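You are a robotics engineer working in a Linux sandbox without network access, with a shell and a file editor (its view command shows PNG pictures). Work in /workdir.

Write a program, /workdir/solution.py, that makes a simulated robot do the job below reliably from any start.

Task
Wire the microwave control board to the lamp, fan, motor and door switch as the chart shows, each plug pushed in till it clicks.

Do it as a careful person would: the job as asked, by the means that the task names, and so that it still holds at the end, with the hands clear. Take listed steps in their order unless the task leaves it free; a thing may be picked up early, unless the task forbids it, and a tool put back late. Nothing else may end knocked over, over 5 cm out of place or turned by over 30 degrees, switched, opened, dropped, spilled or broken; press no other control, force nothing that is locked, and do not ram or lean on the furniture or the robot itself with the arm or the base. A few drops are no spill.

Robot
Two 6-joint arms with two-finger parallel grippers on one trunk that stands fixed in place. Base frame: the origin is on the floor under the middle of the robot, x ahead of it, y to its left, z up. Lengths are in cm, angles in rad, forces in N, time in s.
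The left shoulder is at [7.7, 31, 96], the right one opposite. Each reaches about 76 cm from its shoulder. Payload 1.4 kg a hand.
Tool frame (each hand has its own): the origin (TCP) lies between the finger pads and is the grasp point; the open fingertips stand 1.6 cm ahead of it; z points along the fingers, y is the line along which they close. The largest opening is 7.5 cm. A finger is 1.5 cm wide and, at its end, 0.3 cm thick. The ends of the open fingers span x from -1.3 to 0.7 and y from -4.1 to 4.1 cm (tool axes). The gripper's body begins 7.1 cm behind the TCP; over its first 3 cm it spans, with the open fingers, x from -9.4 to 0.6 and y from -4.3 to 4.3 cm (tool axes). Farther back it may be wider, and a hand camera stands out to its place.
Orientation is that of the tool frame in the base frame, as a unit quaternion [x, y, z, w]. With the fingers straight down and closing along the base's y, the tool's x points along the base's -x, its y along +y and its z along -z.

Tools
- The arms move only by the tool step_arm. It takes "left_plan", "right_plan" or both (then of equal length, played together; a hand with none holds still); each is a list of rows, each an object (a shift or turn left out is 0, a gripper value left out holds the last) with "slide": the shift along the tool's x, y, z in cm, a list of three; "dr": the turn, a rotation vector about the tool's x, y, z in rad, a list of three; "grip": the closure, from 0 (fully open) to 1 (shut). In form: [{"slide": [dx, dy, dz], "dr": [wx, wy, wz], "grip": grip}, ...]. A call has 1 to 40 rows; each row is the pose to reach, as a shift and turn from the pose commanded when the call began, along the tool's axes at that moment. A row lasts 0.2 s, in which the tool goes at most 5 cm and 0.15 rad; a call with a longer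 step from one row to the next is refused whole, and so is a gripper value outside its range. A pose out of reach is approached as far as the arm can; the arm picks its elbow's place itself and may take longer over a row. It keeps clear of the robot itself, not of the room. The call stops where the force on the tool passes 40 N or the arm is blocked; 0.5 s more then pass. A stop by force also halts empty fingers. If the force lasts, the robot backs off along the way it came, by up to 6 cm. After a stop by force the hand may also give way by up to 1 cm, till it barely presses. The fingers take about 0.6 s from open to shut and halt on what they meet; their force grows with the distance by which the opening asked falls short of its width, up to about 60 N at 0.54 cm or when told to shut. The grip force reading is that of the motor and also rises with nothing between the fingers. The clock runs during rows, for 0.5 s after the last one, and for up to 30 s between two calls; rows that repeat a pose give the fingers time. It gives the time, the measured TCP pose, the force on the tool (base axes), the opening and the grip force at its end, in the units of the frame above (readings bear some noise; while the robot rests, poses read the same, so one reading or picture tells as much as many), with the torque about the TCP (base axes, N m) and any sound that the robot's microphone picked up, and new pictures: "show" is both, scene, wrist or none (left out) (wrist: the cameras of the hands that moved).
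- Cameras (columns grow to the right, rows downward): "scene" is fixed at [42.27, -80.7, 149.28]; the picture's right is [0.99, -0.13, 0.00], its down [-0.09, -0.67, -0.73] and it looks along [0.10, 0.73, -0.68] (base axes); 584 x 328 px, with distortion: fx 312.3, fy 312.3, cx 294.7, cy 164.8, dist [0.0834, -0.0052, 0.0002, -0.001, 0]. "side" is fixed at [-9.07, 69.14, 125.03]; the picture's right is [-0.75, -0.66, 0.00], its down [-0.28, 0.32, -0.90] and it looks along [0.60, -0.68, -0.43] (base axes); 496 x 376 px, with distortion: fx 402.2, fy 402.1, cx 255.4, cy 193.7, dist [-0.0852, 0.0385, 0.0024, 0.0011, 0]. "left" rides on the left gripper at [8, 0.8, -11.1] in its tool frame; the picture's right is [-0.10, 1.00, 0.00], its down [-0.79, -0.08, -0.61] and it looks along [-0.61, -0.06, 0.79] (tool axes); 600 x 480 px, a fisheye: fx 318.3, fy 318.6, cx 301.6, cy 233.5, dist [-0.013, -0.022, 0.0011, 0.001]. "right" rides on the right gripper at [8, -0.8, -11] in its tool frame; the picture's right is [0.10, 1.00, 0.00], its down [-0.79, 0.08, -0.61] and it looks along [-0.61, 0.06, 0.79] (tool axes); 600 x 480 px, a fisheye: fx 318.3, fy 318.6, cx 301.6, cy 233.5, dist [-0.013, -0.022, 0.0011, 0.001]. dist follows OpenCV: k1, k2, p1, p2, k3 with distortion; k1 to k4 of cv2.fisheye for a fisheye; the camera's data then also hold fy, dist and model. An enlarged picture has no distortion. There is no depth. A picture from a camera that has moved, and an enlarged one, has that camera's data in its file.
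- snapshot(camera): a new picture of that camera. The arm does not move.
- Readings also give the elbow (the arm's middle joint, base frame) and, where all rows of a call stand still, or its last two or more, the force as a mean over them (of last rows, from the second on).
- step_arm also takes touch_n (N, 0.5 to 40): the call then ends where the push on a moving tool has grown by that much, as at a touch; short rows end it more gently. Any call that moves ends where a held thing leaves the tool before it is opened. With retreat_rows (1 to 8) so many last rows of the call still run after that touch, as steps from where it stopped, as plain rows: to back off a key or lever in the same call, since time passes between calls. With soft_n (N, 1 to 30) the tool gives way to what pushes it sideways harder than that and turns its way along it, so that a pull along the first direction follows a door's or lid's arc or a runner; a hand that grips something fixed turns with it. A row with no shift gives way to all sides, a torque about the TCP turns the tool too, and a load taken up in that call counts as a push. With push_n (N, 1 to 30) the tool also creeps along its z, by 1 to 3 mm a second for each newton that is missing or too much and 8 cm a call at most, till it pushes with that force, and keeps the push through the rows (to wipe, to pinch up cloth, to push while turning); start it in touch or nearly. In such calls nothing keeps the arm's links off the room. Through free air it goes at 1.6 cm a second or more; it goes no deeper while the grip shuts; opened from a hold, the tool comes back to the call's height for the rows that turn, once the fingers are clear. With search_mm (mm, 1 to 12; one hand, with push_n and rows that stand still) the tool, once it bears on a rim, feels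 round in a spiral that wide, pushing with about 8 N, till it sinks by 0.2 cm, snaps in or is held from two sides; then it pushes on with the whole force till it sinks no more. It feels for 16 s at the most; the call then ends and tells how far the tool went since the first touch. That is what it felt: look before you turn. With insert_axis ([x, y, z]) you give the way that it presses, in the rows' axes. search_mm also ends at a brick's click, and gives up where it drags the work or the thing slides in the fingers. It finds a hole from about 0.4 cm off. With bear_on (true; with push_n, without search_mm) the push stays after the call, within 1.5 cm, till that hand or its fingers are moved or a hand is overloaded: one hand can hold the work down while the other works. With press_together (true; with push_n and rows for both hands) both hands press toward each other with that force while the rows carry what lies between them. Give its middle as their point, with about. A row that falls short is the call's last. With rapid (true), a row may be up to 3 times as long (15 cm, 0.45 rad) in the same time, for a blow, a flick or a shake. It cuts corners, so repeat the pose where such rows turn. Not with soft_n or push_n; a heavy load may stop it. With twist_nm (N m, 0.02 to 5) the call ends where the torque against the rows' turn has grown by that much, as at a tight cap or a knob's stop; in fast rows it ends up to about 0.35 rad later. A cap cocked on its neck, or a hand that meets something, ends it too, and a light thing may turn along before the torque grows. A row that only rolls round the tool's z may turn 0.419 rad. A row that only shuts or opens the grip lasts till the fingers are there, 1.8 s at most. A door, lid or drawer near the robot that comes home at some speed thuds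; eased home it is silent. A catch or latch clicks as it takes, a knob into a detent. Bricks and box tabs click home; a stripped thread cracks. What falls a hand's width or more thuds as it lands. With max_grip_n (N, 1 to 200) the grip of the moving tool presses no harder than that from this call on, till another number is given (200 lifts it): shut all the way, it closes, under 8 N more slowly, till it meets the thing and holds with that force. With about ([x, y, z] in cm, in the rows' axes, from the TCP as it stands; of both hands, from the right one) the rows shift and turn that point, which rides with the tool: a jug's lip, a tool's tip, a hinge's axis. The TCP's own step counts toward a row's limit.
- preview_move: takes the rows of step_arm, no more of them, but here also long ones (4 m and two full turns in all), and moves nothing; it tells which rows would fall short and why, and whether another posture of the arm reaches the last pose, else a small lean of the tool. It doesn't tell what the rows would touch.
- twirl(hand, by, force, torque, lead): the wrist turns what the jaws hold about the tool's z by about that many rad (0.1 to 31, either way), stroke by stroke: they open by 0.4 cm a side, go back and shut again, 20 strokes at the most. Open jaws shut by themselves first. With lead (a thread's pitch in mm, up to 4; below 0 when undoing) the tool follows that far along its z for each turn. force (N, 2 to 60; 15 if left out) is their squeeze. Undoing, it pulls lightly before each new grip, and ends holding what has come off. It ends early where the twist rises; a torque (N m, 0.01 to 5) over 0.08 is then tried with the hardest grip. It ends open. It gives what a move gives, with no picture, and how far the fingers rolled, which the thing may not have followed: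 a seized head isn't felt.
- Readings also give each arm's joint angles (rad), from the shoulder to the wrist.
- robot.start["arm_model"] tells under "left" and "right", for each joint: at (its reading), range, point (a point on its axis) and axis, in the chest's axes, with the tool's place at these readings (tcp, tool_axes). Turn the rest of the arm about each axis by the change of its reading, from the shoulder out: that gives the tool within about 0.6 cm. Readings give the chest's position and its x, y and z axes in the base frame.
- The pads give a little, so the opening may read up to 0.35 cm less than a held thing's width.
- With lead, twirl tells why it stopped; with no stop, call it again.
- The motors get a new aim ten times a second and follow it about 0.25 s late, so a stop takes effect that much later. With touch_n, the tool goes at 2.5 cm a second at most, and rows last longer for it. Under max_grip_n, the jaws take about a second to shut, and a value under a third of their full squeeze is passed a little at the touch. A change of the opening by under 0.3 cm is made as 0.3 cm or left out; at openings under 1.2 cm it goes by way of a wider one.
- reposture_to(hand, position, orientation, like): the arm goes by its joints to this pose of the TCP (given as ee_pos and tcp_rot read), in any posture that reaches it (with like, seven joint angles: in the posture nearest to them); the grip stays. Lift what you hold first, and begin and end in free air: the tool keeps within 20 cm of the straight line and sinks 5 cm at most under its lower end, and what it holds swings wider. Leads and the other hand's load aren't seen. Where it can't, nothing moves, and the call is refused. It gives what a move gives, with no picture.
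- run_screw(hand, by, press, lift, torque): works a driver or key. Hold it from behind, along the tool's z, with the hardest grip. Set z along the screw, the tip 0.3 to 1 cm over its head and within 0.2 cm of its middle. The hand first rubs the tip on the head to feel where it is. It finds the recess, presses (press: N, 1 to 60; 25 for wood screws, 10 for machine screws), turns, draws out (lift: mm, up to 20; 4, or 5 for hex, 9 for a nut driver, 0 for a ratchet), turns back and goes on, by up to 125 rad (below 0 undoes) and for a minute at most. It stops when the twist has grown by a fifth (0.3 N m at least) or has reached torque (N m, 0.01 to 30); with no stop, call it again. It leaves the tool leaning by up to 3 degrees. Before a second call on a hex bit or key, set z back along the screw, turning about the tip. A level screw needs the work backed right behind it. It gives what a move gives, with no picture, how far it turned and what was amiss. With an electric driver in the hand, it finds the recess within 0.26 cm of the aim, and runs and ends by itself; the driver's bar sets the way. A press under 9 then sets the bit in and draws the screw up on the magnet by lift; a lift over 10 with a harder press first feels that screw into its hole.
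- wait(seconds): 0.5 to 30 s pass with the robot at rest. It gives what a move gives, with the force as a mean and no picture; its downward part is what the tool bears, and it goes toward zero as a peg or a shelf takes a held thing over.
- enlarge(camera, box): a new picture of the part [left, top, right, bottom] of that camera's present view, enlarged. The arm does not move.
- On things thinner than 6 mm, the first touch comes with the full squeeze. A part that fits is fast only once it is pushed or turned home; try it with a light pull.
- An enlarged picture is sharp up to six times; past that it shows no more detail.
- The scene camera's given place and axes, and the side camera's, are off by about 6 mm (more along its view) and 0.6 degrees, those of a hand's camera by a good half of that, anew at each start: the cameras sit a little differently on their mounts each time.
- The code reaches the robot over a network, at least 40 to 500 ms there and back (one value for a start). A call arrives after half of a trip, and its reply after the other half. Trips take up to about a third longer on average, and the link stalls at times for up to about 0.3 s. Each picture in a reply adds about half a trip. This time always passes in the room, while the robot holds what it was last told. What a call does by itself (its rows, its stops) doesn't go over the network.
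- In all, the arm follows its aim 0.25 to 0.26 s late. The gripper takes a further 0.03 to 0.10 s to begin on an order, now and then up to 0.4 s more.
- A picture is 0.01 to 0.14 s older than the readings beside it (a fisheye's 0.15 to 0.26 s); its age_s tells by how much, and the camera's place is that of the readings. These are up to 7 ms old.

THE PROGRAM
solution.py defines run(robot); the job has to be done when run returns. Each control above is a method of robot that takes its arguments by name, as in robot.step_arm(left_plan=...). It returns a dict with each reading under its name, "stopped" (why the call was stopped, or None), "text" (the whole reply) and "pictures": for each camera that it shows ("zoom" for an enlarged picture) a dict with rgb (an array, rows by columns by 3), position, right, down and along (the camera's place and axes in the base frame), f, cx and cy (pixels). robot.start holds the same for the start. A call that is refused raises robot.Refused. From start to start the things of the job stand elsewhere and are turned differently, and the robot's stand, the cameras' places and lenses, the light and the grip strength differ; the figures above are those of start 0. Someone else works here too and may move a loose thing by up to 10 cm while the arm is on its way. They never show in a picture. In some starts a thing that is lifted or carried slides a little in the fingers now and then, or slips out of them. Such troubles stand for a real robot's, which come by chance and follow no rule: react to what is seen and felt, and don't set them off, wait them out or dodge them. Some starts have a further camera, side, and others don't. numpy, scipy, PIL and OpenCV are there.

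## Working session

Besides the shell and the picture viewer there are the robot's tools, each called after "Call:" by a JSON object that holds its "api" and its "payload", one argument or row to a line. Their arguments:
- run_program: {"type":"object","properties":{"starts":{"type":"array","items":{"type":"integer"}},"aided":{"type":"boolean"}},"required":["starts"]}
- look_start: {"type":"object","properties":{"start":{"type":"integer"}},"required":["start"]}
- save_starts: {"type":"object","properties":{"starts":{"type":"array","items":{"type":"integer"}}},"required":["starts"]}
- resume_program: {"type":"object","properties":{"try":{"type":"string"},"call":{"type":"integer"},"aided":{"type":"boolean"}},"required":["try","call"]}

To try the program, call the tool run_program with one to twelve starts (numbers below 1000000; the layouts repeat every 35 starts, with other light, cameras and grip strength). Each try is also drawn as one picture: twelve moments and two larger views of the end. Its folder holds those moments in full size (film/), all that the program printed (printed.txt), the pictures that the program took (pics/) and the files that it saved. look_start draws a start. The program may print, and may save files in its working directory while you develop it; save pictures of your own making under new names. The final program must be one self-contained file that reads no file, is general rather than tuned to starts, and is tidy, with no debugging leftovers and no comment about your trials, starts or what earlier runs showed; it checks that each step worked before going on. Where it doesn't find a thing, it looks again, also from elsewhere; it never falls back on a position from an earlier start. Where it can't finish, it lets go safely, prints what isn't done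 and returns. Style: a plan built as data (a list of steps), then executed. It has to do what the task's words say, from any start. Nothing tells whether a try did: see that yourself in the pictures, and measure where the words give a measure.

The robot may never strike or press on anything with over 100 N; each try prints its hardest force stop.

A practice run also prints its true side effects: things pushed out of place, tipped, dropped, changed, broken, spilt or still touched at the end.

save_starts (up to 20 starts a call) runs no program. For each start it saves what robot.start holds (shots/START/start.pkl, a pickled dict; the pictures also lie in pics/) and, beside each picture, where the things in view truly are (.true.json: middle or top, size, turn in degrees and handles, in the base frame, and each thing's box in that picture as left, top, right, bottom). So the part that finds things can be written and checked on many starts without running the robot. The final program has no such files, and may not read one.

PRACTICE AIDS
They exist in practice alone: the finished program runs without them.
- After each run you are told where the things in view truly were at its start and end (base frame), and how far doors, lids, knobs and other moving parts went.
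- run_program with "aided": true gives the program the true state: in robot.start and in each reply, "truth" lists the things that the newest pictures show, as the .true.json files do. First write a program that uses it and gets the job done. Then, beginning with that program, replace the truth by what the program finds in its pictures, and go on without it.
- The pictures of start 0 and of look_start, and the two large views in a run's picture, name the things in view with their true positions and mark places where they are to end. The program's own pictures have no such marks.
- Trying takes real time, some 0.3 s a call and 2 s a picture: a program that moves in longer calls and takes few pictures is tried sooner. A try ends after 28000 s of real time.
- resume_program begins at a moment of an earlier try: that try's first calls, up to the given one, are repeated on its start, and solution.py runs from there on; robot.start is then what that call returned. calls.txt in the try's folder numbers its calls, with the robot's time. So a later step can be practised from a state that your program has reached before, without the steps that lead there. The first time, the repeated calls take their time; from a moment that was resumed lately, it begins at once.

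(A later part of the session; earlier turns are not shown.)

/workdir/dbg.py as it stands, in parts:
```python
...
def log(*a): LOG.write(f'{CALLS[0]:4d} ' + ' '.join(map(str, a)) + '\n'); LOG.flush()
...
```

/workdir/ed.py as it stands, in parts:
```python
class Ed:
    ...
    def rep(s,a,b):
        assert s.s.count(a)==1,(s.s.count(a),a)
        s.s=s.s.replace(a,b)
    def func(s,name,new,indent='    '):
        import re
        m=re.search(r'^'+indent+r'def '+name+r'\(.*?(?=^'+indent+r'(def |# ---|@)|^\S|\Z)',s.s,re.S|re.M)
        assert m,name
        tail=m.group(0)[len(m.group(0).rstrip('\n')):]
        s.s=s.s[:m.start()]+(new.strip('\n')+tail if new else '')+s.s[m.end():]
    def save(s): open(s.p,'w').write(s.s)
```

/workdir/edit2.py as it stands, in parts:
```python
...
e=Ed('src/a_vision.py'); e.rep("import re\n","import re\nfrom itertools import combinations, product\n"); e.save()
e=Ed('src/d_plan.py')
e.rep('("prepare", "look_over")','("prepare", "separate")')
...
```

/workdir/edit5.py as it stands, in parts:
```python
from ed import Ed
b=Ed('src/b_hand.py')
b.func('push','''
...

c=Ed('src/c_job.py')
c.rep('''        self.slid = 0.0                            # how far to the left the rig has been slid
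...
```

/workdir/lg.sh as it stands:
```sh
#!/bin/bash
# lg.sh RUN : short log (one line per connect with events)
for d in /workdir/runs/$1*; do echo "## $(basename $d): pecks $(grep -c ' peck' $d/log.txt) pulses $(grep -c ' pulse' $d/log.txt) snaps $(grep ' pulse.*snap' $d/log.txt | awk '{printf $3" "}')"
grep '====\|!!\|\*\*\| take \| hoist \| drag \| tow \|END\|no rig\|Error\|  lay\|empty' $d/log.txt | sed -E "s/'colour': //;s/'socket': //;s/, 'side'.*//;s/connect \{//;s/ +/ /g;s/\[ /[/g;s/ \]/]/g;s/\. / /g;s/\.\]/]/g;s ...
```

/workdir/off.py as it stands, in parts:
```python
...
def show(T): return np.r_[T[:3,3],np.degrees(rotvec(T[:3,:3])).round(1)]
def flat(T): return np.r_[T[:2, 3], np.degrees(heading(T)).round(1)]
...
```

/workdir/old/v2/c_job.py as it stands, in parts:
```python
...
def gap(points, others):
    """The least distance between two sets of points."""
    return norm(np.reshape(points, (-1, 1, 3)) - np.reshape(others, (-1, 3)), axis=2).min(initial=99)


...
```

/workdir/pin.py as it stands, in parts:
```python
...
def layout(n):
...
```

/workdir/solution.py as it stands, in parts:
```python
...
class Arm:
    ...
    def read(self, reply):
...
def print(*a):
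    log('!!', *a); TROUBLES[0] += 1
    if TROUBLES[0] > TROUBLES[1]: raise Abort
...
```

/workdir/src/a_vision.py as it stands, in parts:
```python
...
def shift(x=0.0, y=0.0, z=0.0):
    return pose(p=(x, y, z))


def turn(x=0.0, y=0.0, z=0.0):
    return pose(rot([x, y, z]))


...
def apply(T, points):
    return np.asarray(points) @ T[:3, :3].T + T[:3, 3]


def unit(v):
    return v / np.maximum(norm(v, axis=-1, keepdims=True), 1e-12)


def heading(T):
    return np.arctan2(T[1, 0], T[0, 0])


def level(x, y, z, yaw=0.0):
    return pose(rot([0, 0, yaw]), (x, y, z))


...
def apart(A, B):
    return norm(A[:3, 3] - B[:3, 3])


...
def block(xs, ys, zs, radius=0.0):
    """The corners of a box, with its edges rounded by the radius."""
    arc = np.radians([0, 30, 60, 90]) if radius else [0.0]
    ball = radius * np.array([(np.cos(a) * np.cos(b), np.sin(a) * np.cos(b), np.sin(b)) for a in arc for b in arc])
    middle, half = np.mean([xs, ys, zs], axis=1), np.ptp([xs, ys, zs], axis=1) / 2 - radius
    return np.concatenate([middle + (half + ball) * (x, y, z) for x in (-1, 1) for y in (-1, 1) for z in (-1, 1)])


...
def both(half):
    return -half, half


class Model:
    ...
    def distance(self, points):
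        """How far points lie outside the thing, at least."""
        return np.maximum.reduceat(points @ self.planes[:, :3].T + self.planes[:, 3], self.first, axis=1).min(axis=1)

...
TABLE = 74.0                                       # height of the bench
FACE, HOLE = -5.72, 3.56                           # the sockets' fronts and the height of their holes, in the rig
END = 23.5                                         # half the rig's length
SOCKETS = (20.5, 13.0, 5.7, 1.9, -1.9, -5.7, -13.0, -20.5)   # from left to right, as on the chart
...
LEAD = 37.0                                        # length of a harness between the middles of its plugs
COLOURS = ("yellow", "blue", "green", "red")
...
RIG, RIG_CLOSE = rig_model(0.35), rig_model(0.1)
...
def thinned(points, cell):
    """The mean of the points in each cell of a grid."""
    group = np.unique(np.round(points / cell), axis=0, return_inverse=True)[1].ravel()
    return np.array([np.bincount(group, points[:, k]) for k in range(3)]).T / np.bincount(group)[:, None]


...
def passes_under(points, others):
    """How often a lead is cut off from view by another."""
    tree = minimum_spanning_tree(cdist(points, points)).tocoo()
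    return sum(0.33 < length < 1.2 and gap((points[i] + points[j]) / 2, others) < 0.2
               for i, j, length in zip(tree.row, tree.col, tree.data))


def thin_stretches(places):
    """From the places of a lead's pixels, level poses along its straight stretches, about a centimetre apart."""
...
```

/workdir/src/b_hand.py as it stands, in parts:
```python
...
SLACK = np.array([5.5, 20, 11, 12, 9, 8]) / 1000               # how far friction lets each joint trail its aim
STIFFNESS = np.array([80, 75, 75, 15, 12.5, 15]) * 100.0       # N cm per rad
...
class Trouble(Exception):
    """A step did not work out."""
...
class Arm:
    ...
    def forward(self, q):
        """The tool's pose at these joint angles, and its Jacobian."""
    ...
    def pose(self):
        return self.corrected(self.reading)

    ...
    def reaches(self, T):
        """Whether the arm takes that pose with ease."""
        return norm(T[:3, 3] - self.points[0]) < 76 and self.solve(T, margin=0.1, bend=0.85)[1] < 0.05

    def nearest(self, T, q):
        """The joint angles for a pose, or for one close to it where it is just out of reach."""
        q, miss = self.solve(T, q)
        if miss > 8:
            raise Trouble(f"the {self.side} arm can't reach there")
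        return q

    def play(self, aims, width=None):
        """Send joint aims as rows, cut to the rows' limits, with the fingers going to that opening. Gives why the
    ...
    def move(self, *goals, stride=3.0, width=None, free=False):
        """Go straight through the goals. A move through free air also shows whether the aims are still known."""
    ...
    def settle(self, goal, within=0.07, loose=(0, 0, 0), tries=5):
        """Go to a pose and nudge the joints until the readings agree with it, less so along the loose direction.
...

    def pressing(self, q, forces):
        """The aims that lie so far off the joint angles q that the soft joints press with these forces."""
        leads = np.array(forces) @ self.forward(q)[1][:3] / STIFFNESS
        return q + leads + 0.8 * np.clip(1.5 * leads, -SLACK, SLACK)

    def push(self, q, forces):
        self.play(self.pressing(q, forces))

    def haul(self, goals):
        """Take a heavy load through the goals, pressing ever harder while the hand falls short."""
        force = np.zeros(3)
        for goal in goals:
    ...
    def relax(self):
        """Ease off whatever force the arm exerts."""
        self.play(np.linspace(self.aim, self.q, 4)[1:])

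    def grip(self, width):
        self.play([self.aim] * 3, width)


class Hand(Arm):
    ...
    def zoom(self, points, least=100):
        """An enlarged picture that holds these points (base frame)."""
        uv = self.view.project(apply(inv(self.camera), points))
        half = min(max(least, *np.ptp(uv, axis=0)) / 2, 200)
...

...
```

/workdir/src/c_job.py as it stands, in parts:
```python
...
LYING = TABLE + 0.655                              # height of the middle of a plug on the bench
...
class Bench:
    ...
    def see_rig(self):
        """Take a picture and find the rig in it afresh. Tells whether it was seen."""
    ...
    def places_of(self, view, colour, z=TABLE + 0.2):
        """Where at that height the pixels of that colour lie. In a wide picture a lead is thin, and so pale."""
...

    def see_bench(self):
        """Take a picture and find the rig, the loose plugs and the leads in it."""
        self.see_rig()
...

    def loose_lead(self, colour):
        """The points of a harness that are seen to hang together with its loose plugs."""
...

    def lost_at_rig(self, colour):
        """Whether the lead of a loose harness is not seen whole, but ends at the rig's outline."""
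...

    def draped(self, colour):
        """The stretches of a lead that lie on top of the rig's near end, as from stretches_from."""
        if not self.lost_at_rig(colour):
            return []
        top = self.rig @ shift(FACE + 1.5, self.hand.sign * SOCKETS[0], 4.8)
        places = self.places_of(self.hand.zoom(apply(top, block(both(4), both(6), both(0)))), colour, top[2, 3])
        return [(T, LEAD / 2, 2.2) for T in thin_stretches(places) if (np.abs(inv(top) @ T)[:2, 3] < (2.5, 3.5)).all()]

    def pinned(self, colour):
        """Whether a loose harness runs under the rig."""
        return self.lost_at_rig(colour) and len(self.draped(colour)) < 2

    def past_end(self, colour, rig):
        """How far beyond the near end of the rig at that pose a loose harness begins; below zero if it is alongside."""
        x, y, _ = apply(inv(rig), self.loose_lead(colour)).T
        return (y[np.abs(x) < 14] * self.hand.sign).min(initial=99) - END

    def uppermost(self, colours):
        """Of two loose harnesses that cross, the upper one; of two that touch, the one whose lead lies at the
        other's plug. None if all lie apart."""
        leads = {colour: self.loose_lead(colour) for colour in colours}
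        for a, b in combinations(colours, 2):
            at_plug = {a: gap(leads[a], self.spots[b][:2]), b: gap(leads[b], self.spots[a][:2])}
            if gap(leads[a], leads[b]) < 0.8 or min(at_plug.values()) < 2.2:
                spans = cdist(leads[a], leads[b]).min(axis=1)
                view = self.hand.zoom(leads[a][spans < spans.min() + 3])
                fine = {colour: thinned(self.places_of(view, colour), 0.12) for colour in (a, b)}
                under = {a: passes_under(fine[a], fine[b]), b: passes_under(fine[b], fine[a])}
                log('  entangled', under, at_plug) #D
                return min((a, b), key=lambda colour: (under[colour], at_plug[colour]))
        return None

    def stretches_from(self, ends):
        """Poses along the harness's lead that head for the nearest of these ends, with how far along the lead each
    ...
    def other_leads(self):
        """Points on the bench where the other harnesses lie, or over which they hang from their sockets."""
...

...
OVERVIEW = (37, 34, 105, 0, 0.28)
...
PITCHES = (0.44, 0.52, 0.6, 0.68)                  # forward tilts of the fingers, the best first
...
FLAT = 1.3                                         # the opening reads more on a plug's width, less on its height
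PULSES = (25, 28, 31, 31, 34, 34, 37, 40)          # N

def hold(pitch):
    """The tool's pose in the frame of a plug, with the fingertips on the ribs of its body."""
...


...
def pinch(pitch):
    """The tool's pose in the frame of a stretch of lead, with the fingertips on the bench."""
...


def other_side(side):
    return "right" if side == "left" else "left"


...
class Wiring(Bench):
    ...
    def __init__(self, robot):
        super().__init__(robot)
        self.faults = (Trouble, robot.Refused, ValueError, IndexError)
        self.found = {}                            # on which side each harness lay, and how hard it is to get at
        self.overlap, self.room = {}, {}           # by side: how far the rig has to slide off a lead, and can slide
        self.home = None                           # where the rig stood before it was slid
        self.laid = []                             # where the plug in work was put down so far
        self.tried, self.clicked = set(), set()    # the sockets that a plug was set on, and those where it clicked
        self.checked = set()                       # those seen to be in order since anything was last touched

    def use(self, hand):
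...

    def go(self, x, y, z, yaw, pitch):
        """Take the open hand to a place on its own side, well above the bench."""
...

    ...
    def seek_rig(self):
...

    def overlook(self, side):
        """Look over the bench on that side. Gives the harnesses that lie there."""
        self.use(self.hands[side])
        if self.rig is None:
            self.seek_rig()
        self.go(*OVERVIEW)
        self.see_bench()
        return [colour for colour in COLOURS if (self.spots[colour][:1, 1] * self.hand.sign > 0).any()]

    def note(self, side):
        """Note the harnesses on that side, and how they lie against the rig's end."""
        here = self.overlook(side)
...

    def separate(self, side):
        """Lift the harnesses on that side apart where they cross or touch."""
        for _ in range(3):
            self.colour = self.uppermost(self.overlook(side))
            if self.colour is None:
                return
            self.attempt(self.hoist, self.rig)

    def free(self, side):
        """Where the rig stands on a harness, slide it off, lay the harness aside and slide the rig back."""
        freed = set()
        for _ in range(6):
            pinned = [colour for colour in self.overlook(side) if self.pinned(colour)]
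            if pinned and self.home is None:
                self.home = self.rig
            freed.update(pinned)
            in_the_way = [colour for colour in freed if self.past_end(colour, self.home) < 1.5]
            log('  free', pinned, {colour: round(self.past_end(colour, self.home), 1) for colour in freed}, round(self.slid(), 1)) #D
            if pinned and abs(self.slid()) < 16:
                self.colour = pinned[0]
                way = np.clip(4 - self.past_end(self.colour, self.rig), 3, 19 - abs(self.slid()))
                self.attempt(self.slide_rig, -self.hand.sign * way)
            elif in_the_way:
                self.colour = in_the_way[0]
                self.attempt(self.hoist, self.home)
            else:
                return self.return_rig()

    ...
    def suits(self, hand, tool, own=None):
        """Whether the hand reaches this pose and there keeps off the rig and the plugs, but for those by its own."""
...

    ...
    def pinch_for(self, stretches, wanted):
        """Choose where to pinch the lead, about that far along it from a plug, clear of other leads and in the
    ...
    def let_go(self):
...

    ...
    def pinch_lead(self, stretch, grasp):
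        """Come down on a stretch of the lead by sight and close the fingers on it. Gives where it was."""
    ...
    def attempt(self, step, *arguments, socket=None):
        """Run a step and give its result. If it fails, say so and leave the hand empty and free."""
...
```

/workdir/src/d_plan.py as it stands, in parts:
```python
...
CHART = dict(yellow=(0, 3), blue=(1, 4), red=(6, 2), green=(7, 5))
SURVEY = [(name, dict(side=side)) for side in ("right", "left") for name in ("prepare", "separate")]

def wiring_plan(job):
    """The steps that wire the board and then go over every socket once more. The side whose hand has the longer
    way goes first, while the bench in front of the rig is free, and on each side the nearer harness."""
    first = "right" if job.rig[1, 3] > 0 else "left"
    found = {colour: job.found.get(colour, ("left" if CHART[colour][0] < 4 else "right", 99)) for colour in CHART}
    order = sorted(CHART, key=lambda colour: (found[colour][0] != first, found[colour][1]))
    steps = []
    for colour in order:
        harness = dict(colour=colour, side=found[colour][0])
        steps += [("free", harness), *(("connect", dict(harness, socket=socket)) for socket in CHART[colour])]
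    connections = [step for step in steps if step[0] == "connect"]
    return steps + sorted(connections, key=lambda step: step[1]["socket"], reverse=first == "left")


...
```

```bash
cd /workdir; python3 - <<'E'
import re
s=open('runs/033_start25/solution.py').read()
for n in ('hoist','clear_place','haul','slide_rig','pinch_for'):
    m=re.search(r'^    def '+n+r'\(.*?(?=^    (def |# ---|@)|^\S|\Z)',s,re.S|re.M); print(m.group(0))
E
./lg.sh 029 | cut -c1-420
```

```text
    def hoist(self, rig):
        """Pinch the lead far from its plugs, lift it till it hangs free and lay it down clear of the rig at that pose."""
        plugs = self.spots[self.colour][:2]
        hand, stretch, grasp, along = self.pinch_for(plugs, LEAD / 2)
        self.use(hand)
        goal, behind = self.clear_place(stretch, grasp, max(along, LEAD - along) - 1.3, rig)
        log('  hoist', self.colour, flat(stretch), show(grasp @ inv(pinch(0)))[3:], 'to', flat(goal), round(along, 1)) #D
        stretch = self.pinch_lead(stretch, grasp)
        inward = 4 * unit((plugs.mean(axis=0) - stretch[:3, 3]) * (1, 1, 0))
        hand.move(shift(z=5) @ stretch @ grasp, stride=1.5)
        for height in range(11, 24, 3):
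            top = shift(*inward + (0, 0, height)) @ stretch @ grasp
            hand.move(top, stride=1.5)
            log('  hoisted', height, top[:3, 3] - hand.pose[:3, 3], hand.force) #D
            if top[2, 3] - hand.pose[2, 3] < 0.8:
                break
        hand.look() #D
        way = [shift(*back * behind + (0, 0, up)) @ goal for back, up in ((7, 11), (2.5, 5.5), (0, 0.6))]
        hand.move(*(T @ grasp for T in way), stride=1.5)
        log('  landed', hand.width, show(inv(way[-1] @ grasp) @ hand.pose)[:3], hand.force); hand.look() #D
        self.let_go()


    def clear_place(self, stretch, grasp, span, rig):
        """Where to put a pinched stretch down so that the harness, trailing that far behind it, lies clear of the other
        leads and beside the rig at that pose, with its plugs in reach; and the direction in which it trails."""
        hand, others, options = self.hand, self.other_leads(), []
        dx, dy, _ = self.spots[self.colour][:2].mean(axis=0) - stretch[:3, 3]
        trail = np.arctan2(dy, dx)
        for x, y, yaw in product(np.arange(34, 50, 2.0), np.arange(18, 57, 2.0) * hand.sign, np.arange(-0.9, 1, 0.3)):
            end = level(x, y, LYING, yaw) @ shift(span)
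            line = np.linspace((x, y, TABLE), apply(end, (2, 0, 0)), 12)
            beside = (apply(inv(rig), line)[:, 1] * hand.sign).min() - END
            if np.abs(line[:, 1]).max() < 58:
                cost = (0.5 * norm(line[0] - stretch[:3, 3]) + 8 * yaw ** 2 + 3 * abs(yaw - trail) + 0.5 * apart(end, rig)
                        + 90 / (0.5 + min(gap(line, others), 9)) + 4 * max(0, 9 - beside))
                options.append((cost, level(x, y, stretch[2, 3], heading(stretch) + yaw - trail), end))
        for _, place, end in sorted(options, key=lambda option: option[0]):
            if hand.reaches(end @ hold(0.6)) and self.suits(hand, place @ grasp):
                return place, end[:3, 0]
        raise Trouble("there is no free place for the harness")


    def haul(self, goals):
        """Take a heavy load through the goals, aiming as far beyond each as the soft joints fall short of it."""
        lead = np.zeros(3)
        for goal in goals:
            for _ in range(6):
                if self.play(np.linspace(self.aim, self.nearest(shift(*lead) @ goal, self.aim), 4)[1:]):
                    raise Trouble("the load doesn't follow")
                miss = goal[:3, 3] - self.pose[:3, 3]
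                log('  haul', lead, show(inv(goal) @ self.pose), miss, self.force, self.width) #D
                lead += 0.8 * miss
                if norm(miss) < 0.7:
                    break


    def slide_rig(self, way):
        """Lift the rig's near end by its last socket, and slide the rig that far to the left."""
        hand, lift = self.hand, 0.05
        handle = shift(FACE + 2.05, hand.sign * SOCKETS[0], 2.8)
        pitch = next((p for p in PITCHES if all(hand.reaches(self.rig @ shift(0, y) @ handle @ hold(p)) for y in (0, way))), PITCHES[-1])
        hand.move(shift(z=9) @ self.rig @ handle @ hold(pitch), width=4.5, free=True)
        for up in (3.5, 0):
            if not self.see_rig():
                raise Trouble("the rig is out of sight")
            hand.settle(shift(z=up) @ self.rig @ handle @ hold(pitch), 0.25)
        self.checked.clear()
        hand.grip(0)
        log('  slide', round(way, 1), pitch, hand.width, hand.force) #D
        if not 2.0 < hand.width < 2.6:
            raise Trouble("the fingers didn't close on the socket")
        foot = self.rig @ shift(0, -hand.sign * END)
        grasp = inv(foot) @ hand.pose
        stops = [(0, lift / 2), *((y, lift) for y in np.linspace(0, way, 2 + int(abs(way) / 2.5))), (way, lift / 2), (way, 0)]
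        try:
            hand.haul([foot @ shift(0, y) @ turn(x=hand.sign * angle) @ grasp for y, angle in stops])
        finally:
            gone = (inv(foot) @ hand.pose)[1, 3] - grasp[1, 3]
            self.slid, self.rig = self.slid + gone, self.rig @ shift(0, gone)
            hand.relax()
            self.let_go()


    def pinch_for(self, ends, wanted):
        """Choose where to pinch the lead, about that far along it from its ends, clear of other leads and in the
        camera's view. Gives the hand, the stretch, the tool's pose in its frame and how far along it lies."""
        options = [(abs(along - wanted) + 8 * abs(yaw) + 3 * back + 8 * pitch - 4 * min(room, 2.2) - 0.2 * abs(stretch[1, 3])
                    - min(gap(stretch[:3, 3], self.tails()), 8), stretch, turn(z=yaw + np.pi * back) @ pinch(pitch), along)
                   for stretch, along, room in self.stretches_from(ends) if 3 < along < wanted + 9 and room > 1.3
                   for yaw in np.arange(-0.9, 1, 0.3) for back in (0, 1) for pitch in (0.15, 0.3, *PITCHES)]
        for _, stretch, grasp, along in sorted(options, key=lambda option: option[0]):
            hand = self.hands["left" if stretch[1, 3] > 0 else "right"]
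            back = inv(shift(z=1.2) @ stretch @ grasp @ hand.mount)
            sight = apply(back @ stretch, block(both(1), both(1.5), both(0)))
            if not RIG.covers(back @ self.rig, sight).any() and self.suits(hand, stretch @ grasp):
                return hand, stretch, grasp, along
        raise Trouble("the lead is out of reach")


## 029_start104: pecks 12 pulses 12 snaps 25 28 28 25 28 25 31 

 232 blue | 235 insert left(43,43,67;0,1) 0.44 | 274 tow yellow [60.06 29.35 6.7] [-0 -17.2 -0] [array([60., 34]), array([54., 52]), array([50., 57]), array([ | 299 tow yellow [51.97 33.99 106.9] [-1.3 -8.5 -17.2] [array([52., 39]), array([51., 52]), array([42., 57]), a | 319 tow yellow [44.79 43.97 84.5] [-0 -8.6 -0] [array([45., 49]), array([45., 52]), array([38., 57]), array([ | 339 tow yellow [42.08 46.94 80.7] [
 377 yellow | 381 insert left(53,44,-51;2,-2) 0.44 | 430 ** step_arm stopped in row 4 (left hand): the force on the tool passed its limit at 40 N (the readings ar | 455 no rig 0.24 0.24 | 455 !! yellow harness: the rig is out of sight | 456 lay [36 34 18] 0.0 | 459 ** step_arm stopped in row 5 (left hand): the force on the tool passed its limit at 45 N (the readings ar | 460 !! while letting go: the left arm stopped 
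 538 yellow | 550 drag None(53,34,15;6,-1) None | 550 !! yellow harness: the lead is out of reach | 561 drag None(53,34,16;5,-1) None | 561 !! yellow harness: the lead is out of reach | 590 !! yellow harness: the lead is out of reach | 590 END 776 cpu 74 16:44:19
## 029_start73: pecks 9 pulses 8 snaps 25 25 25 25 25 28 25 
 | 8 hoist green [37.94 -26.12 -102.6] [-0 -8.6 -0] to [39 -40 -102.6] 18.1 | 35 hoist blue [49.34 34.92 -75.1] [-0 -8.6 -0] to [35 28 -75.1] 17.4 | 55 hoist yellow [43.46 43.72 52.5] [-0 -8.6 -0] to [35 52 52.5] 18.9
 297 yellow | 300 insert left(50,46,29;-1,-0) 0.44 | 317 !! yellow harness: the plug has slid in the fingers | 318 lay [36 6 1.9] 0.0 | 330 insert left(36,6,-46;-0,1) 0.44
 423 blue | 426 drag None(50,28,15;1,24) None | 426 !! blue harness: the lead is out of reach | 429 drag None(50,28,15;1,24) None | 429 !! blue harness: the lead is out of reach | 432 drag None(50,28,15;1,24) None | 432 drag left [38.28 21.68 4.9] [7.6 -24.4 33.8] to [50 32 1.9] 14.7 | 446 !! blue harness: the fingers caught more than the lead | 452 drag None(50,28,14;1,0) None | 452 drag left [37.96 25 -36.4] [-0 -3
## 029_start75: pecks 11 pulses 18 snaps 40 25 28 28 25 25 25 25 
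 | 16 hoist blue [58.76 42.95 55.4] [-0 -29.8 -0] to [57 48 55.4] 17.6
 157 red | 161 drag None(72,-34,-24;-0,1) None | 161 drag right [66.99 -31.81 -23.3] [-0 -34.4 -0] to [60 -22 0.2] 6.7 | 180 insert right(59,-22,5;-0,1) 0.44
 219 red | 222 move right(59,-29,-42;0,1) 0.44 | 238 lay [46 10 0.3] 0.0 | 248 insert left(46,9,45;0,2) 0.44
 370 blue | 373 drag None(73,42,2;0,0) None | 373 drag left [64.96 42.6 -3.4] [-0 -39 -0] to [60 36 1.1] 8.4 | 394 drag None(59,34,-1;1,1) None | 394 drag left [52.32 35.63 -19.4] [-0 -8.6 -0] to [54 36 0.5] 7.7 | 415 insert left(53,35,3;0,1) 0.44
 522 green | 526 END 792 cpu 47 16:42:01
## 029_start76: pecks 11 pulses 11 snaps 25 25 25 25 28 28 25 25 
 | 8 hoist green [45.67 -31.23 71.7] [-0 -8.6 -0] to [45 -30 71.7] 17.6 | 29 hoist green [45.09 -31.06 93] [-0 -8.6 -0] to [45 -30 93] 18.9 | 58 hoist blue [60.2 33.51 -42.6] [-0 -25.2 -0] to [53 46 -42.6] 18.1 | 88 hoist blue [49.36 44.82 73] [-0 -8.6 -0] to [35 52 73] 18.2
 198 yellow | 202 drag None(69,27,-19;0,0) None | 202 drag left [64.02 29.06 -20] [-0 -29.8 -0] to [60 26 4.7] 6.5 | 224 insert left(59,26,4;0,1) 0.44
 516 yellow | 520 END 912 cpu 41 16:44:24
## 029_start77: pecks 7 pulses 17 snaps 28 25 28 28 28 28 

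 99 red | 103 drag None(71,-38,-2;1,1) None | 103 drag right [65.61 -38.3 -2.2] [-0 -29.8 -0] to [60 -30 3.9] 6.0 | 124 insert right(59,-29,13;0,2) 0.44
 219 blue | 223 insert left(68,46,22;1,1) 0.68 | 279 no rig 0.28 0.28 | 279 !! blue harness: the rig is out of sight | 280 lay [44 18 -4.5] 0.0 | 296 socket 1 empty 0.0 TRUE [-6.68 -1.03 -2.56] | 299 move left(45,16,55;90,21) 0.44 | 307 lay [46 14 -8.7] -62.0 | 317 insert left(61,34,33;-1,1) 0.44
 413 yellow | 425 drag None(69,19,18;0,-5) None | 425 !! yellow harness: the lead is out of reach | 437 drag None(69,19,18;0,-5) None | 437 !! yellow harness: the lead is out of reach | 449 drag None(69,19,18;-0,-5) None | 449 !! yellow harness: the lead is out of reach | 461 drag None(69,19,18;-0,-5) None | 461 !! yellow harness: the lead is out of reach | 473 drag None(69,19,18;0,-5) None | 473 !! yellow harness: t
## 029_start83: pecks 4 pulses 7 snaps 25 28 
 | 5 no rig 0.0 0.29 | 10 hoist green [44.85 -18.08 -88.2] [-0 -8.6 -0] to [35 -38 -88.2] 18.0
 44 green | 48 move right(48,-21,21;89,6) 0.44 | 75 lay [56 -32 -6.6] 62.0 | 85 move right(45,-28,99;-89,0) 0.44 | 95 lay [48 -42 -7.1] -62.0 | 105 move right(52,-37,22;-90,5) 0.44 | 115 lay [56 -40 -27.3] 62.0 | 128 move right(58,-39,-30;-84,10) 0.44 | 156 lay [58 -36 -27] 62.0 | 169 move right(60,-34,-35;90,2) 0.44 | 180 lay [60 -34 -7] 62.0 | 191 move right(61,-33,-23;90,3) 0.44 | 213 lay [60 -42 -7] -62.0 | 224 m
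 657 red | 660 move right(63,-23,-27;1,2) 0.44 | 677 lay [40 -12 -6.7] 0.0 | 686 move right(39,-10,-15;89,1) 0.44 | 697 lay [44 14 67.1] -62.0 | 707 drag None(46,12,65;-89,16) None | 707 !! red harness: the lead is out of reach | 710 drag None(46,12,65;-89,16) None | 710 !! red harness: the lead is out of reach | 713 drag None(46,12,65;-89,16) None | 713 !! red harness: the lead is out of reach | 716 drag None(46,12,
## 029_start84: pecks 10 pulses 10 snaps 28 25 28 28 28 25 
 | 14 hoist red [35.01 -34.77 -13.4] [-0 -8.6 -0] to [35 -54 -13.4] 15.7
 45 green | 49 insert right(56,-24,5;-1,1) 0.44 | 64 !! green harness: the plug has slid in the fingers | 65 lay [44 -20 6.7] 0.0 | 82 insert right(43,-19,36;0,1) 0.44
 320 yellow | 324 drag None(69,26,20;-0,0) None | 324 !! yellow harness: the lead is out of reach | 328 drag None(71,22,20;-0,0) None | 328 drag left [64.09 24.69 20.9] [-8.9 -28.9 -33.6] to [60 30 4.6] 9.8 | 351 drag None(60,26,-30;0,20) None | 351 !! yellow harness: the lead is out of reach | 355 drag None(60,26,-30;0,20) None | 355 !! yellow harness: the lead is out of reach | 359 drag None(70,22,20;-0,0) None | 3
## 029_start85: pecks 8 pulses 11 snaps 25 25 25 28 25 28 28 25 
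 | 5 no rig 0.0 0.23 | 10 hoist red [39.15 -33.85 -49.7] [-0 -8.6 -0] to [39 -38 -49.7] 17.2 | 29 hoist red [39.2 -36.97 -67.9] [-0 -8.6 -0] to [41 -42 -67.9] 17.8 | 48 hoist green [39.44 -35.74 -63.5] [-0 -8.6 -0] to [35 -34 -63.5] 18.8 | 76 hoist blue [45.33 44.76 63] [-0 -8.6 -0] to [49 52 63] 17.5
 143 green | 146 lift right(50,-27,27;0,2) 0.44 | 157 lay [50 -22 -2.8] 0.0 | 166 insert right(50,-21,8;-0,2) 0.44
 200 red | 204 move right(51,-26,-45;90,1) 0.44 | 213 lay [52 -26 -2.6] 62.0 | 224 move right(48,-29,-72;90,1) 0.44 | 237 lay [46 -30 17.6] -62.0 | 247 insert right(53,-24,-45;1,9) 0.44
 280 red | 283 move right(44,-29,-21;89,1) 0.44 | 296 lay [38 16 -2.7] 62.0 | 306 lift left(34,13,-46;3,-16) 0.44 | 319 lay [44 14 -2.4] 0.0 | 332 lift left(43,13,-22;-35,8) 0.44 | 344 lay [44 10 -25.7] 0.0 | 353 lift left(44,9,-52;-56,13) 0.44 | 361 lay [46 18 -26.1] 62.0 | 370 lift left(44,16,-41;-30,6) 0.68 | 378 lay [46 16 40.1] 0.0 | 389 insert left(46,15,10;-38,9) 0.44
 621 green | 625 END 963 cpu 62 16:46:31
## 029_start92: pecks 16 pulses 18 snaps 28 25 31 25 25 

 61 yellow | 64 move left(66,24,18;-89,4) 0.52 | 95 lay [60 22 0.8] -62.0 | 105 move left(61,20,-25;90,13) 0.6 | 130 lay [60 28 1.3] -62.0 | 140 insert left(61,27,-1;22,1) 0.44
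 300 green | 304 insert right(67,-32,-25;1,0) 0.6 | 346 ** step_arm stopped in row 1 (right hand): the force on the tool passed its limit at 40 N (the readings a | 351 ** step_arm stopped in row 1 (right hand): the force on the tool passed its limit at 40 N (the readings a | 424 ** step_arm stopped in row 4 (right hand): the force on the tool passed its limit at 40 N (the readings a | 432 socket 7 empty 0.07 TRUE [-0
 473 green | 480 drag None(44,-25,-21;60,-1) None | 480 !! green harness: the lead is out of reach | 487 drag None(44,-25,-21;59,-2) None | 487 !! green harness: the lead is out of reach | 494 drag None(44,-25,-22;8,-1) None | 494 !! green harness: the lead is out of reach | 501 drag None(44,-25,-21;8,-1) None | 501 !! green harness: the lead is out of reach | 508 drag None(44,-25,-22;8,-1) None | 508 !! green harnes
## 029_start94: pecks 9 pulses 9 snaps 25 25 25 25 25 28 25 
 | 8 hoist green [38.03 -31.88 -32.7] [-0 -8.6 -0] to [37 -24 -32.7] 17.4 | 36 hoist blue [42.29 38.9 69.6] [-0 -8.6 -0] to [37 44 69.6] 16.6 | 56 hoist blue [37.81 43.05 83.9] [-0 -8.6 -0] to [39 56 83.9] 16.9 | 76 hoist yellow [44.86 55.93 -49.2] [-0 -8.6 -0] to [35 22 -49.2] 13.4
 254 blue | 258 insert left(55,43,27;0,3) 0.44 | 275 !! blue harness: the plug has slid in the fingers | 276 lay [38 16 -0.4] 0.0 | 294 insert left(37,15,-19;-1,1) 0.44
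 381 yellow | 385 insert left(41,31,51;2,-1) 0.44 | 424 ** step_arm stopped in row 5 (left hand): the force on the tool passed its limit at 40 N (the readings ar
 431 yellow | 434 drag None(44,27,63;-0,-4) None | 434 drag left [41.3 19.43 72.8] [2.6 -17.1 17.1] to [44 30 -0.5] 9.4 | 443 ** step_arm None heard: pop | 450 lift left(38,30,18;1,2) 0.44 | 463 lay [38 30 -0.1] 0.0 | 473 insert left(38,33,67;1,-10) 0.44
 512 yellow | 515 socket 0 empty 0.0 TRUE [-3.38 0.8 -2.56] | 518 drag None(40,23,107;-7,21) None | 518 !! yellow harness: there is no free place for the plug | 521 drag None(40,23,106;-3,27) None | 521 !! yellow harness: there is no free place for the plug | 524 drag None(40,23,107;-7,22) None | 524 !! yellow harness: there is no free place for the plug | 527 drag None(40,23,107;-4,20) None | 527 !! yellow harness: 
## 029_start95: pecks 11 pulses 15 snaps 25 28 25 25 28 28 31 
 | 8 hoist red [53.06 -35.06 -94.4] [-0 -8.6 -0] to [55 -40 -94.4] 18.8
 289 yellow | 292 insert left(50,30,55;0,-0) 0.44 | 327 tow blue [62.3 29.62 28] [-0 -25.2 -0] [array([62., 35]), array([58., 52]), array([52., 57]), array([48., | 349 tow blue [55.33 32.98 110.2] [13.5 -0 179.5] [array([56., 38]), array([51., 52]), array([46., 57]), array | 368 tow blue [49.56 41.01 99.2] [-1.3 -8.5 -17.2] [array([50., 46]), array([50., 52]), array([40., 57]), arra | 388 tow blue [43.74 45.57 66.8] 
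 483 blue | 512 drag left [38.1 38.74 22.7] [-8.9 -28.9 -33.6] to [42 44 16.8] 7.4 | 563 !! blue harness: the harness is not in sight | 594 !! blue harness: the lead is out of reach | 625 !! blue harness: the lead is out of reach | 657 !! blue harness: the harness is not in sight | 688 !! blue harness: the harness is not in sight | 719 !! blue harness: the lead is out of reach | 719 END 1005 cpu 82 16:47:30
## 029_start97: pecks 3 pulses 4 snaps 25 28 25 
 | 8 hoist red [46.31 -41.79 -70.6] [-0 -8.6 -0] to [45 -52 -70.6] 17.4
 81 yellow | 84 lift left(56,25,10;0,1) 0.44 | 107 lay [42 -2 10.8] 0.0 | 118 insert right(42,-1,-31;-0,1) 0.44
 206 blue | 209 move left(57,23,42;-1,-1) 0.44 | 227 lay [38 16 10.8] 0.0 | 241 drag None(41,17,176;0,-1) None | 241 drag left [38.76 8.02 73.8] [-0 -17.2 -0] to [40 20 56.4] 10.9 | 251 ** step_arm None heard: pop | 258 drag None(41,17,172;-0,-0) None | 258 !! blue harness: the lead is out of reach | 261 drag None(41,17,172;-0,-0) None | 261 !! blue harness: the lead is out of reach | 264 drag None(41,17,171;-0,-0) N
```

```bash
cd /workdir; mkdir -p old/v4; cp src/*.py old/v4/; cat > edit6.py <<'E'
from ed import Ed
b=Ed('src/b_hand.py')
b.func('pressing','')
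b.func('push','''
    def push(self, q, forces):
        """Aim so far off the joint angles q that the soft joints press with each of these forces in turn."""
        leads = np.array(forces) @ self.forward(q)[1][:3] / STIFFNESS
        self.play(q + leads + 0.8 * np.clip(1.5 * leads, -SLACK, SLACK))
''')
b.func('haul','''
    def haul(self, goals):
        """Take a heavy load through the goals, aiming as far beyond each as the soft joints fall short of it, and let
        it down at the last."""
        lead = np.zeros(3)
        for goal in goals[:-1]:
            for _ in range(5):
                if self.play(np.linspace(self.aim, self.nearest(shift(*lead) @ goal, self.aim), 5)[1:]):
                    raise Trouble("the load doesn't follow")
                miss = goal[:3, 3] - self.pose[:3, 3]
                log('  haul', lead, show(inv(goal) @ self.pose)[3:], miss, self.force, self.width) #D
                lead = np.clip(lead + 0.9 * miss, -5, 5)
                if norm(miss) < 0.8:
                    break
        self.play(np.linspace(self.aim, self.nearest(goals[-1], self.aim), 9)[1:])
''')
b.save()

c=Ed('src/c_job.py')
c.func('draped','''
    def draped(self, colour):
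        """The stretches of a lead that lie on top of the rig's near end, as from stretches_from. Their height isn't
        seen, so they are given low."""
        if not self.lost_at_rig(colour):
            return []
        top = self.rig @ shift(FACE + 1.5, self.hand.sign * SOCKETS[0], 4.8)
        places = self.places_of(self.hand.zoom(apply(top, block(both(4), both(6), both(0)))), colour, top[2, 3])
        return [(shift(z=-1.2) @ T, LEAD / 2, 2.2) for T in thin_stretches(places)
                if (np.abs(inv(top) @ T)[:2, 3] < (2.5, 5)).all()]
''')
c.func('past_end','''
    def lies_in(self, colour, rig):
        """Whether a loose harness lies in the place of the rig at that pose, or behind it."""
        x, y, _ = apply(inv(rig), self.loose_lead(colour)).T
        return ((x > FACE - 1) & (np.abs(y) < END + 1)).sum() > 2
''')
c.func('uppermost','''
    def uppermost(self, colours, near):
        """Of two loose harnesses that cross, the upper one; of two that don't, the one whose lead lies that near the
        other's plug. None if all lie apart."""
        leads = {colour: self.loose_lead(colour) for colour in colours}
        for a, b in combinations(colours, 2):
            at_plug = {a: gap(leads[a], self.spots[b][:2]), b: gap(leads[b], self.spots[a][:2])}
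            if gap(leads[a], leads[b]) < 0.7 or min(at_plug.values()) < near:
                spans = cdist(leads[a], leads[b]).min(axis=1)
                view = self.hand.zoom(leads[a][spans < spans.min() + 3])
                fine = {colour: thinned(self.places_of(view, colour), 0.12) for colour in (a, b)}
                under = {a: passes_under(fine[a], fine[b]), b: passes_under(fine[b], fine[a])}
                log('  entangled', under, at_plug) #D
                return min((a, b), key=lambda colour: (under[colour], at_plug[colour]))
        return None
''')
c.rep('''        self.overlap, self.room = {}, {}           # by side: how far the rig has to slide off a lead, and can slide
        self.home = None                           # where the rig stood before it was slid
''','')
c.func('overlook','''
    def overlook(self, side):
        """Look over the bench on that side. Gives the harnesses that lie loose there."""
        self.use(self.hands[side])
        if self.rig is None:
            self.seek_rig()
        self.go(*OVERVIEW)
        self.see_bench()
        return [colour for colour in COLOURS
                if colour not in self.filled.values() and (self.spots[colour][:1, 1] * self.hand.sign > 0).any()]
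''')
c.func('note','''
    def remoteness(self, colour):
        """How far a loose harness's farther plug lies behind the sockets and beside the rig's end, taken together."""
        x, y, _ = apply(inv(self.rig), self.spots[colour][:2]).T
        return (np.abs(x - FACE) + np.abs(y) - END).max()
''')
c.func('separate','''
    def untangle(self, side):
        """Lay the harnesses on that side clear of each other and of the rig. If the rig stands on one, it is swung
        off for so long."""
        here, home, moved = self.overlook(side), self.rig, []
        pinned = any(self.pinned(colour) for colour in here)
        try:
            if pinned:
                self.turn_rig(side, heading(home) + self.hand.sign * SWING)
                here = self.overlook(side)
            while len(moved) < 4:
                queue = [self.uppermost(here, 1.2 if moved else 2.2), *(c for c in here if pinned and self.lies_in(c, home))]
                self.colour = next((colour for colour in queue if colour and moved.count(colour) < 2), None)
                if self.colour is None:
                    break
                moved.append(self.colour)
                self.attempt(self.hoist, home, 10)
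                here = self.overlook(side)
        finally:
            for colour in here:
                self.found[colour] = (side, self.remoteness(colour) + 50 * self.lies_in(colour, home))
            log('  found', self.found, pinned) #D
            if pinned:
                self.turn_rig(side, heading(home))
''')
c.func('free','''
    def bring(self, colour, side):
        """Draw a harness near that lies far off, or lift it off the rig."""
        self.colour = colour
        for _ in range(2):
            if colour not in self.overlook(side):
                return
            log('  remote', colour, round(self.remoteness(colour), 1), self.lies_in(colour, self.rig)) #D
            if self.lies_in(colour, self.rig):
                self.attempt(self.hoist, self.rig, 14)
            elif self.remoteness(colour) > 30:
                self.attempt(self.hoist, self.rig, 4)
            else:
                return
''')
c.func('slid','')
c.func('return_rig','''
    def turn_rig(self, side, yaw):
        """Swing that end of the rig till it is seen to have that heading."""
        self.use(self.hands[side])
        for _ in range(4):
            self.attempt(self.swing, yaw)
            self.seek_rig()
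            if abs(heading(self.rig) - yaw) < 0.06:
                return
        raise Trouble("the rig can't be swung")
''')
c.func('clear_place','''
    def clear_way(self, stretch, grasp, span, lift, rig):
        """Poses that take a pinched stretch up to that height, out past the rig's end and down at a clear place. The
        plugs trail by that span, and are to keep off the other leads and to end near the rig at that pose."""
        hand, others, plugs = self.hand, self.other_leads(), self.spots[self.colour][:2].mean(axis=0)[:2]
        trail = plugs - stretch[:2, 3]
        top = np.r_[plugs - unit(trail) * min(norm(trail), leash(span, lift)), TABLE + lift]
        out = top + rig[:3, 1] * hand.sign * max(0, END + 5 - apply(inv(rig), top)[1] * hand.sign)
        options = []
        for x, y in product(np.arange(34, 59, 2.0), np.arange(20, 57, 2.0) * hand.sign):
            goal = np.array([x, y, TABLE + 0.8])
            stops = [top, out, goal + (out - goal) * (min(1, lift / norm(out - goal)),) * 1 * (1, 1, 0) + (0, 0, lift - 0.8), goal]
            track = trailed(plugs, np.concatenate([np.linspace(a, b, 6) for a, b in zip(stops, stops[1:])]), span)
            ahead = track[-1] - goal
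            swing = (np.arctan2(ahead[1], ahead[0]) - np.arctan2(trail[1], trail[0]) + np.pi) % (2 * np.pi) - np.pi
            line = np.linspace(goal, track[-1] + 2 * unit(ahead), 12)
            beside = (apply(inv(rig), line)[:, 1] * hand.sign).min() - END
            passing = min(gap(track[norm(track - track[0], axis=1) > 3], others), RIG.distance(apply(inv(self.rig), track)).min())
            cost = (0.6 * norm(track[-1] - rig[:3, 3]) + 8 * np.arctan2(ahead[1], ahead[0]) ** 2 + 5 * (span - norm(ahead))
                    + 90 / (0.5 + min(gap(line, others), 9)) + 4 * max(0, 8 - beside) + 5 * max(0, 4 - passing))
            options.append((cost, [level(*stop, heading(stretch) + share * swing) for stop, share in zip(stops, (0, 0.2, 0.8, 1))], track[-1]))
        for _, way, end in sorted(options, key=lambda option: option[0]):
            if all(self.suits(hand, T @ grasp) for T in way[:1:-1]):
                log('  clear', flat(way[-1]), 'plugs to', end[:2], round(_)) #D
                return way
        raise Trouble("there is no free place for the harness")
'''.replace("(min(1, lift / norm(out - goal)),) * 1 * (1, 1, 0)","(1, 1, 0) * min(1, lift / norm(out[:2] - goal[:2]))"))
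c.func('hoist','''
    def hoist(self, rig, lift):
        """Pinch the lead far from its plugs, lift it that high and lay it down clear of the rig at that pose."""
        stretches = self.draped(self.colour) or self.stretches_from(self.spots[self.colour][:2])
        hand, stretch, grasp, along = self.pinch_for(stretches, LEAD / 2)
        self.use(hand)
        log('  hoist', self.colour, flat(stretch), show(grasp @ inv(pinch(0)))[3:], round(along, 1), lift) #D
        way = self.clear_way(stretch, grasp, LEAD / 2 - 1.3, lift, rig)
        stretch = self.pinch_lead(stretch, grasp)
        hand.move(*(T @ grasp for T in (shift(z=lift / 2.5) @ stretch, *way)), stride=1.5)
        log('  landed', hand.width, show(inv(way[-1] @ grasp) @ hand.pose)[:3], hand.force) #D
        self.let_go()
''')
c.func('slide_rig','''
    def swing(self, yaw):
        """Lift the rig's near end by its last socket, and swing it about the far end to that heading."""
        hand = self.hand
        handle, foot = shift(FACE + 2.05, hand.sign * SOCKETS[0], 2.8), shift(3, -hand.sign * END)

        def turned(share, lift=0.0):
            """The rig's pose after that share of the way, with its near end lifted by that angle."""
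            return self.rig @ foot @ turn(z=share * (yaw - heading(self.rig))) @ turn(x=hand.sign * lift) @ inv(foot)

        pitch = next((p for p in PITCHES if all(hand.reaches(turned(k) @ handle @ hold(p)) for k in (0, 1))), PITCHES[0])
        hand.move(shift(z=9) @ self.rig @ handle @ hold(pitch), width=4.5, free=True)
        for up in (3.5, 0):
            if not self.see_rig():
                raise Trouble("the rig is out of sight")
            hand.settle(shift(z=up) @ self.rig @ handle @ hold(pitch), 0.25)
        hand.grip(0)
        log('  swing', np.degrees([heading(self.rig), yaw]), pitch, hand.width, hand.force) #D
        if not 2.0 < hand.width < 2.6:
            raise Trouble("the fingers didn't close on the socket")
        grasp = inv(self.rig) @ hand.pose
        try:
            hand.haul([turned(share, 0.045) @ grasp for share in np.linspace(0, 1, 5)] + [turned(1) @ grasp])
        finally:
            self.rig = min((turned(share) for share in np.linspace(0, 1, 21)), key=lambda T: apart(T @ grasp, hand.pose))
            hand.relax()
            self.let_go()
''')
c.rep('''PULSES = (25''','''SWING = 0.29                                       # the turn that takes an end of the rig off a lead
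PULSES = (25''')
c.rep('''def other_side(side):''','''def leash(span, height):
    """How far along the bench a lead of that span reaches from that height."""
    return np.sqrt(max(span ** 2 - height ** 2, 4))


def trailed(plug, way, span):
    """The track of a plug on the bench while its lead is drawn along a way at that span from it."""
    track = []
    for *top, z in way:
        plug = top + unit(plug - top) * min(norm(plug - top), leash(span, z - TABLE))
        track.append((*plug, LYING))
    return np.array(track)


def other_side(side):''')
c.save()
d=Ed('src/d_plan.py')
d.rep('("prepare", "separate")','("prepare", "untangle")')
d.rep('("free", harness)','("bring", harness)')
d.save()
E
python3 edit6.py; cat offb.py; cat t10.py; cat names.py | head -20; python3 - <<'E'
import os; os.chdir('/workdir')
exec(open('pin.py').read().split("if __name__")[0])
for n in range(35):
    rig,hs,r,th=layout(n)
    out=[]
    for c,(pl,U) in hs.items():
        x,y,_=apply(inv(rig),pl).T
        out.append(f"{c[0]} {(np.abs(x-FACE)+np.abs(y)-END).max():3.0f} x{pl[:,0].max():3.0f}")
    print(n,' | '.join(out),end='  ||  ' if n%2==0 else '\n')
E
```

```text
exec(open('reach.py').read().split("if __name__")[0])
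import time
from mont import mont
def bench2(r,n):
    r='/workdir/runs/'+r; s=shots(r)[n]; j=Wiring(R); h=j.hand=j.hands[s['side']]
    h.mount=s['mount']; h.width=s['width']; h.reading=s['camera']@inv(s['mount'])
    j.rig=s['rig']; j.held=s['held']; j.filled=s['filled']; j.colour=s['colour']; h.view=pic(r,n)
    h.look=lambda:h.view; h.zoom=lambda *a,**k:h.view
    return j
def mark(j,im,P,c,rad=1):
    for u in j.hand.view.project(apply(inv(j.hand.camera),np.reshape(P,(-1,3)))): cv2.circle(im,tuple(np.round(u*2).astype(int)),rad,c,-1)
exec(open("offb.py").read())
ims=[]
for a in sys.argv[1:]:
    r,n=a.split(':'); j=bench2(r,int(n)); j.see_bench()
    im=cv2.resize(j.hand.view.rgb[:,:,::-1],None,fx=2,fy=2)
    print('##',a,j.hand.side,flat(j.rig),{c:(len(j.spots[c]),len(j.leads[c]),len(j.loose_lead(c)),j.pinned(c)) for c in COLOURS})
    for c in COLOURS: mark(j,im,j.leads[c],(255,0,255)); mark(j,im,j.loose_lead(c),(255,255,255)); mark(j,im,j.spots[c],(0,0,0),4)
    ims.append(im[120:520,200:900] if j.hand.sign>0 else im[120:520,300:1000])
mont(ims,'m.png',2,800)
# crude lint: undefined globals, undefined self./hand. attributes, unused functions/constants
import ast, builtins, glob, re, symtable
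src=''.join(open(f).read() for f in sorted(glob.glob('/workdir/src/[a-d]_*.py')))
src='\n'.join(l for l in src.split('\n') if not l.endswith('#D'))
top=symtable.symtable(src,'s','exec'); defined={s.get_name() for s in top.get_symbols() if s.is_assigned() or s.is_imported() or s.is_namespace()}
def walk(t):
    for s in t.get_symbols():
        if s.is_global() and s.is_referenced() and s.get_name() not in defined and not hasattr(builtins,s.get_name()): print('undefined',s.get_name(),'in',t.get_name())
        if t.get_type()=='function' and s.is_local() and not s.is_referenced() and not s.get_name().startswith(('_','.')) and s.get_name()!='self' and not any(s.get_name() in [x.get_name() for x in c.get_symbols()] or c.has_children() for c in t.get_children()): print('unused local',s.get_name(),'in',t.get_name())
    for c in t.get_children(): walk(c)
walk(top)
tree=ast.parse(src); attrs=set(); used=set()
for n in ast.walk(tree):
    if isinstance(n,ast.FunctionDef): attrs.add(n.name)
    if isinstance(n,ast.Attribute):
        if isinstance(n.ctx,ast.Store): attrs.add(n.attr)
        elif isinstance(n.value,ast.Name) and n.value.id in('self','hand','job','view','model'): used.add(n.attr)
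print('attrs undefined',used-attrs)
for name in sorted(defined|attrs):
    if len(re.findall(r'\b'+name+r'\b',src))<2 and not name.startswith('__'): print('used once',name)
0 y  11 x 54 | b  29 x 59 | g  21 x 57 | r  43 x 69  ||  1 y  21 x 66 | b  25 x 62 | g  23 x 62 | r  27 x 55
2 y  11 x 52 | b  21 x 60 | g  23 x 65 | r  31 x 58  ||  3 y  24 x 60 | b  29 x 65 | g  19 x 56 | r  11 x 44
4 y  33 x 74 | b  39 x 65 | g  19 x 64 | r  27 x 64  ||  5 y  10 x 56 | b  36 x 76 | g  16 x 61 | r  40 x 72
6 y  35 x 70 | b  47 x 77 | g  21 x 63 | r  24 x 58  ||  7 y  19 x 69 | b  44 x 70 | g  19 x 56 | r  45 x 71
8 y  19 x 49 | b  41 x 60 | g  29 x 63 | r  26 x 55  ||  9 y   9 x 51 | b  23 x 52 | g  31 x 60 | r  33 x 53
10 y  23 x 61 | b  24 x 50 | g  24 x 61 | r  32 x 67  ||  11 y  15 x 57 | b  43 x 74 | g  17 x 53 | r  41 x 65
12 y  17 x 54 | b  20 x 47 | g  12 x 55 | r  17 x 51  ||  13 y  33 x 76 | b  31 x 64 | g  21 x 62 | r  36 x 69
14 y  22 x 70 | b  18 x 45 | g  13 x 58 | r  13 x 52  ||  15 y  12 x 50 | b  18 x 61 | g  12 x 52 | r  27 x 56
16 y  28 x 63 | b  43 x 63 | g  13 x 58 | r  23 x 53  ||  17 y  12 x 54 | b  34 x 64 | g  33 x 73 | r  42 x 71
18 y  19 x 55 | b  39 x 64 | g  21 x 50 | r  42 x 70  ||  19 y  10 x 52 | b  30 x 72 | g  25 x 61 | r  25 x 52
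20 y  14 x 53 | b  35 x 68 | g  27 x 55 | r  37 x 54  ||  21 y  27 x 71 | b  30 x 65 | g  20 x 59 | r  32 x 64
22 y  26 x 65 | b  25 x 55 | g  26 x 67 | r  36 x 74  ||  23 y  17 x 65 | b  32 x 67 | g  27 x 62 | r  46 x 67
24 y  15 x 50 | b  33 x 57 | g  20 x 55 | r  19 x 48  ||  25 y  15 x 51 | b  26 x 69 | g  12 x 54 | r  30 x 69
26 y  24 x 65 | b  37 x 62 | g  15 x 64 | r  12 x 56  ||  27 y  23 x 58 | b  41 x 66 | g  14 x 58 | r  24 x 63
28 y  10 x 45 | b  32 x 66 | g  20 x 47 | r  31 x 47  ||  29 y  14 x 57 | b  29 x 63 | g  12 x 53 | r  34 x 63
30 y  21 x 62 | b  26 x 53 | g  22 x 55 | r  30 x 67  ||  31 y  21 x 69 | b  34 x 63 | g   9 x 50 | r  30 x 56
32 y  16 x 48 | b  16 x 60 | g  25 x 60 | r  30 x 54  ||  33 y  17 x 51 | b  35 x 67 | g  12 x 52 | r  23 x 70
34 y  25 x 69 | b  27 x 46 | g  21 x 64 | r  19 x 55  ||  
```

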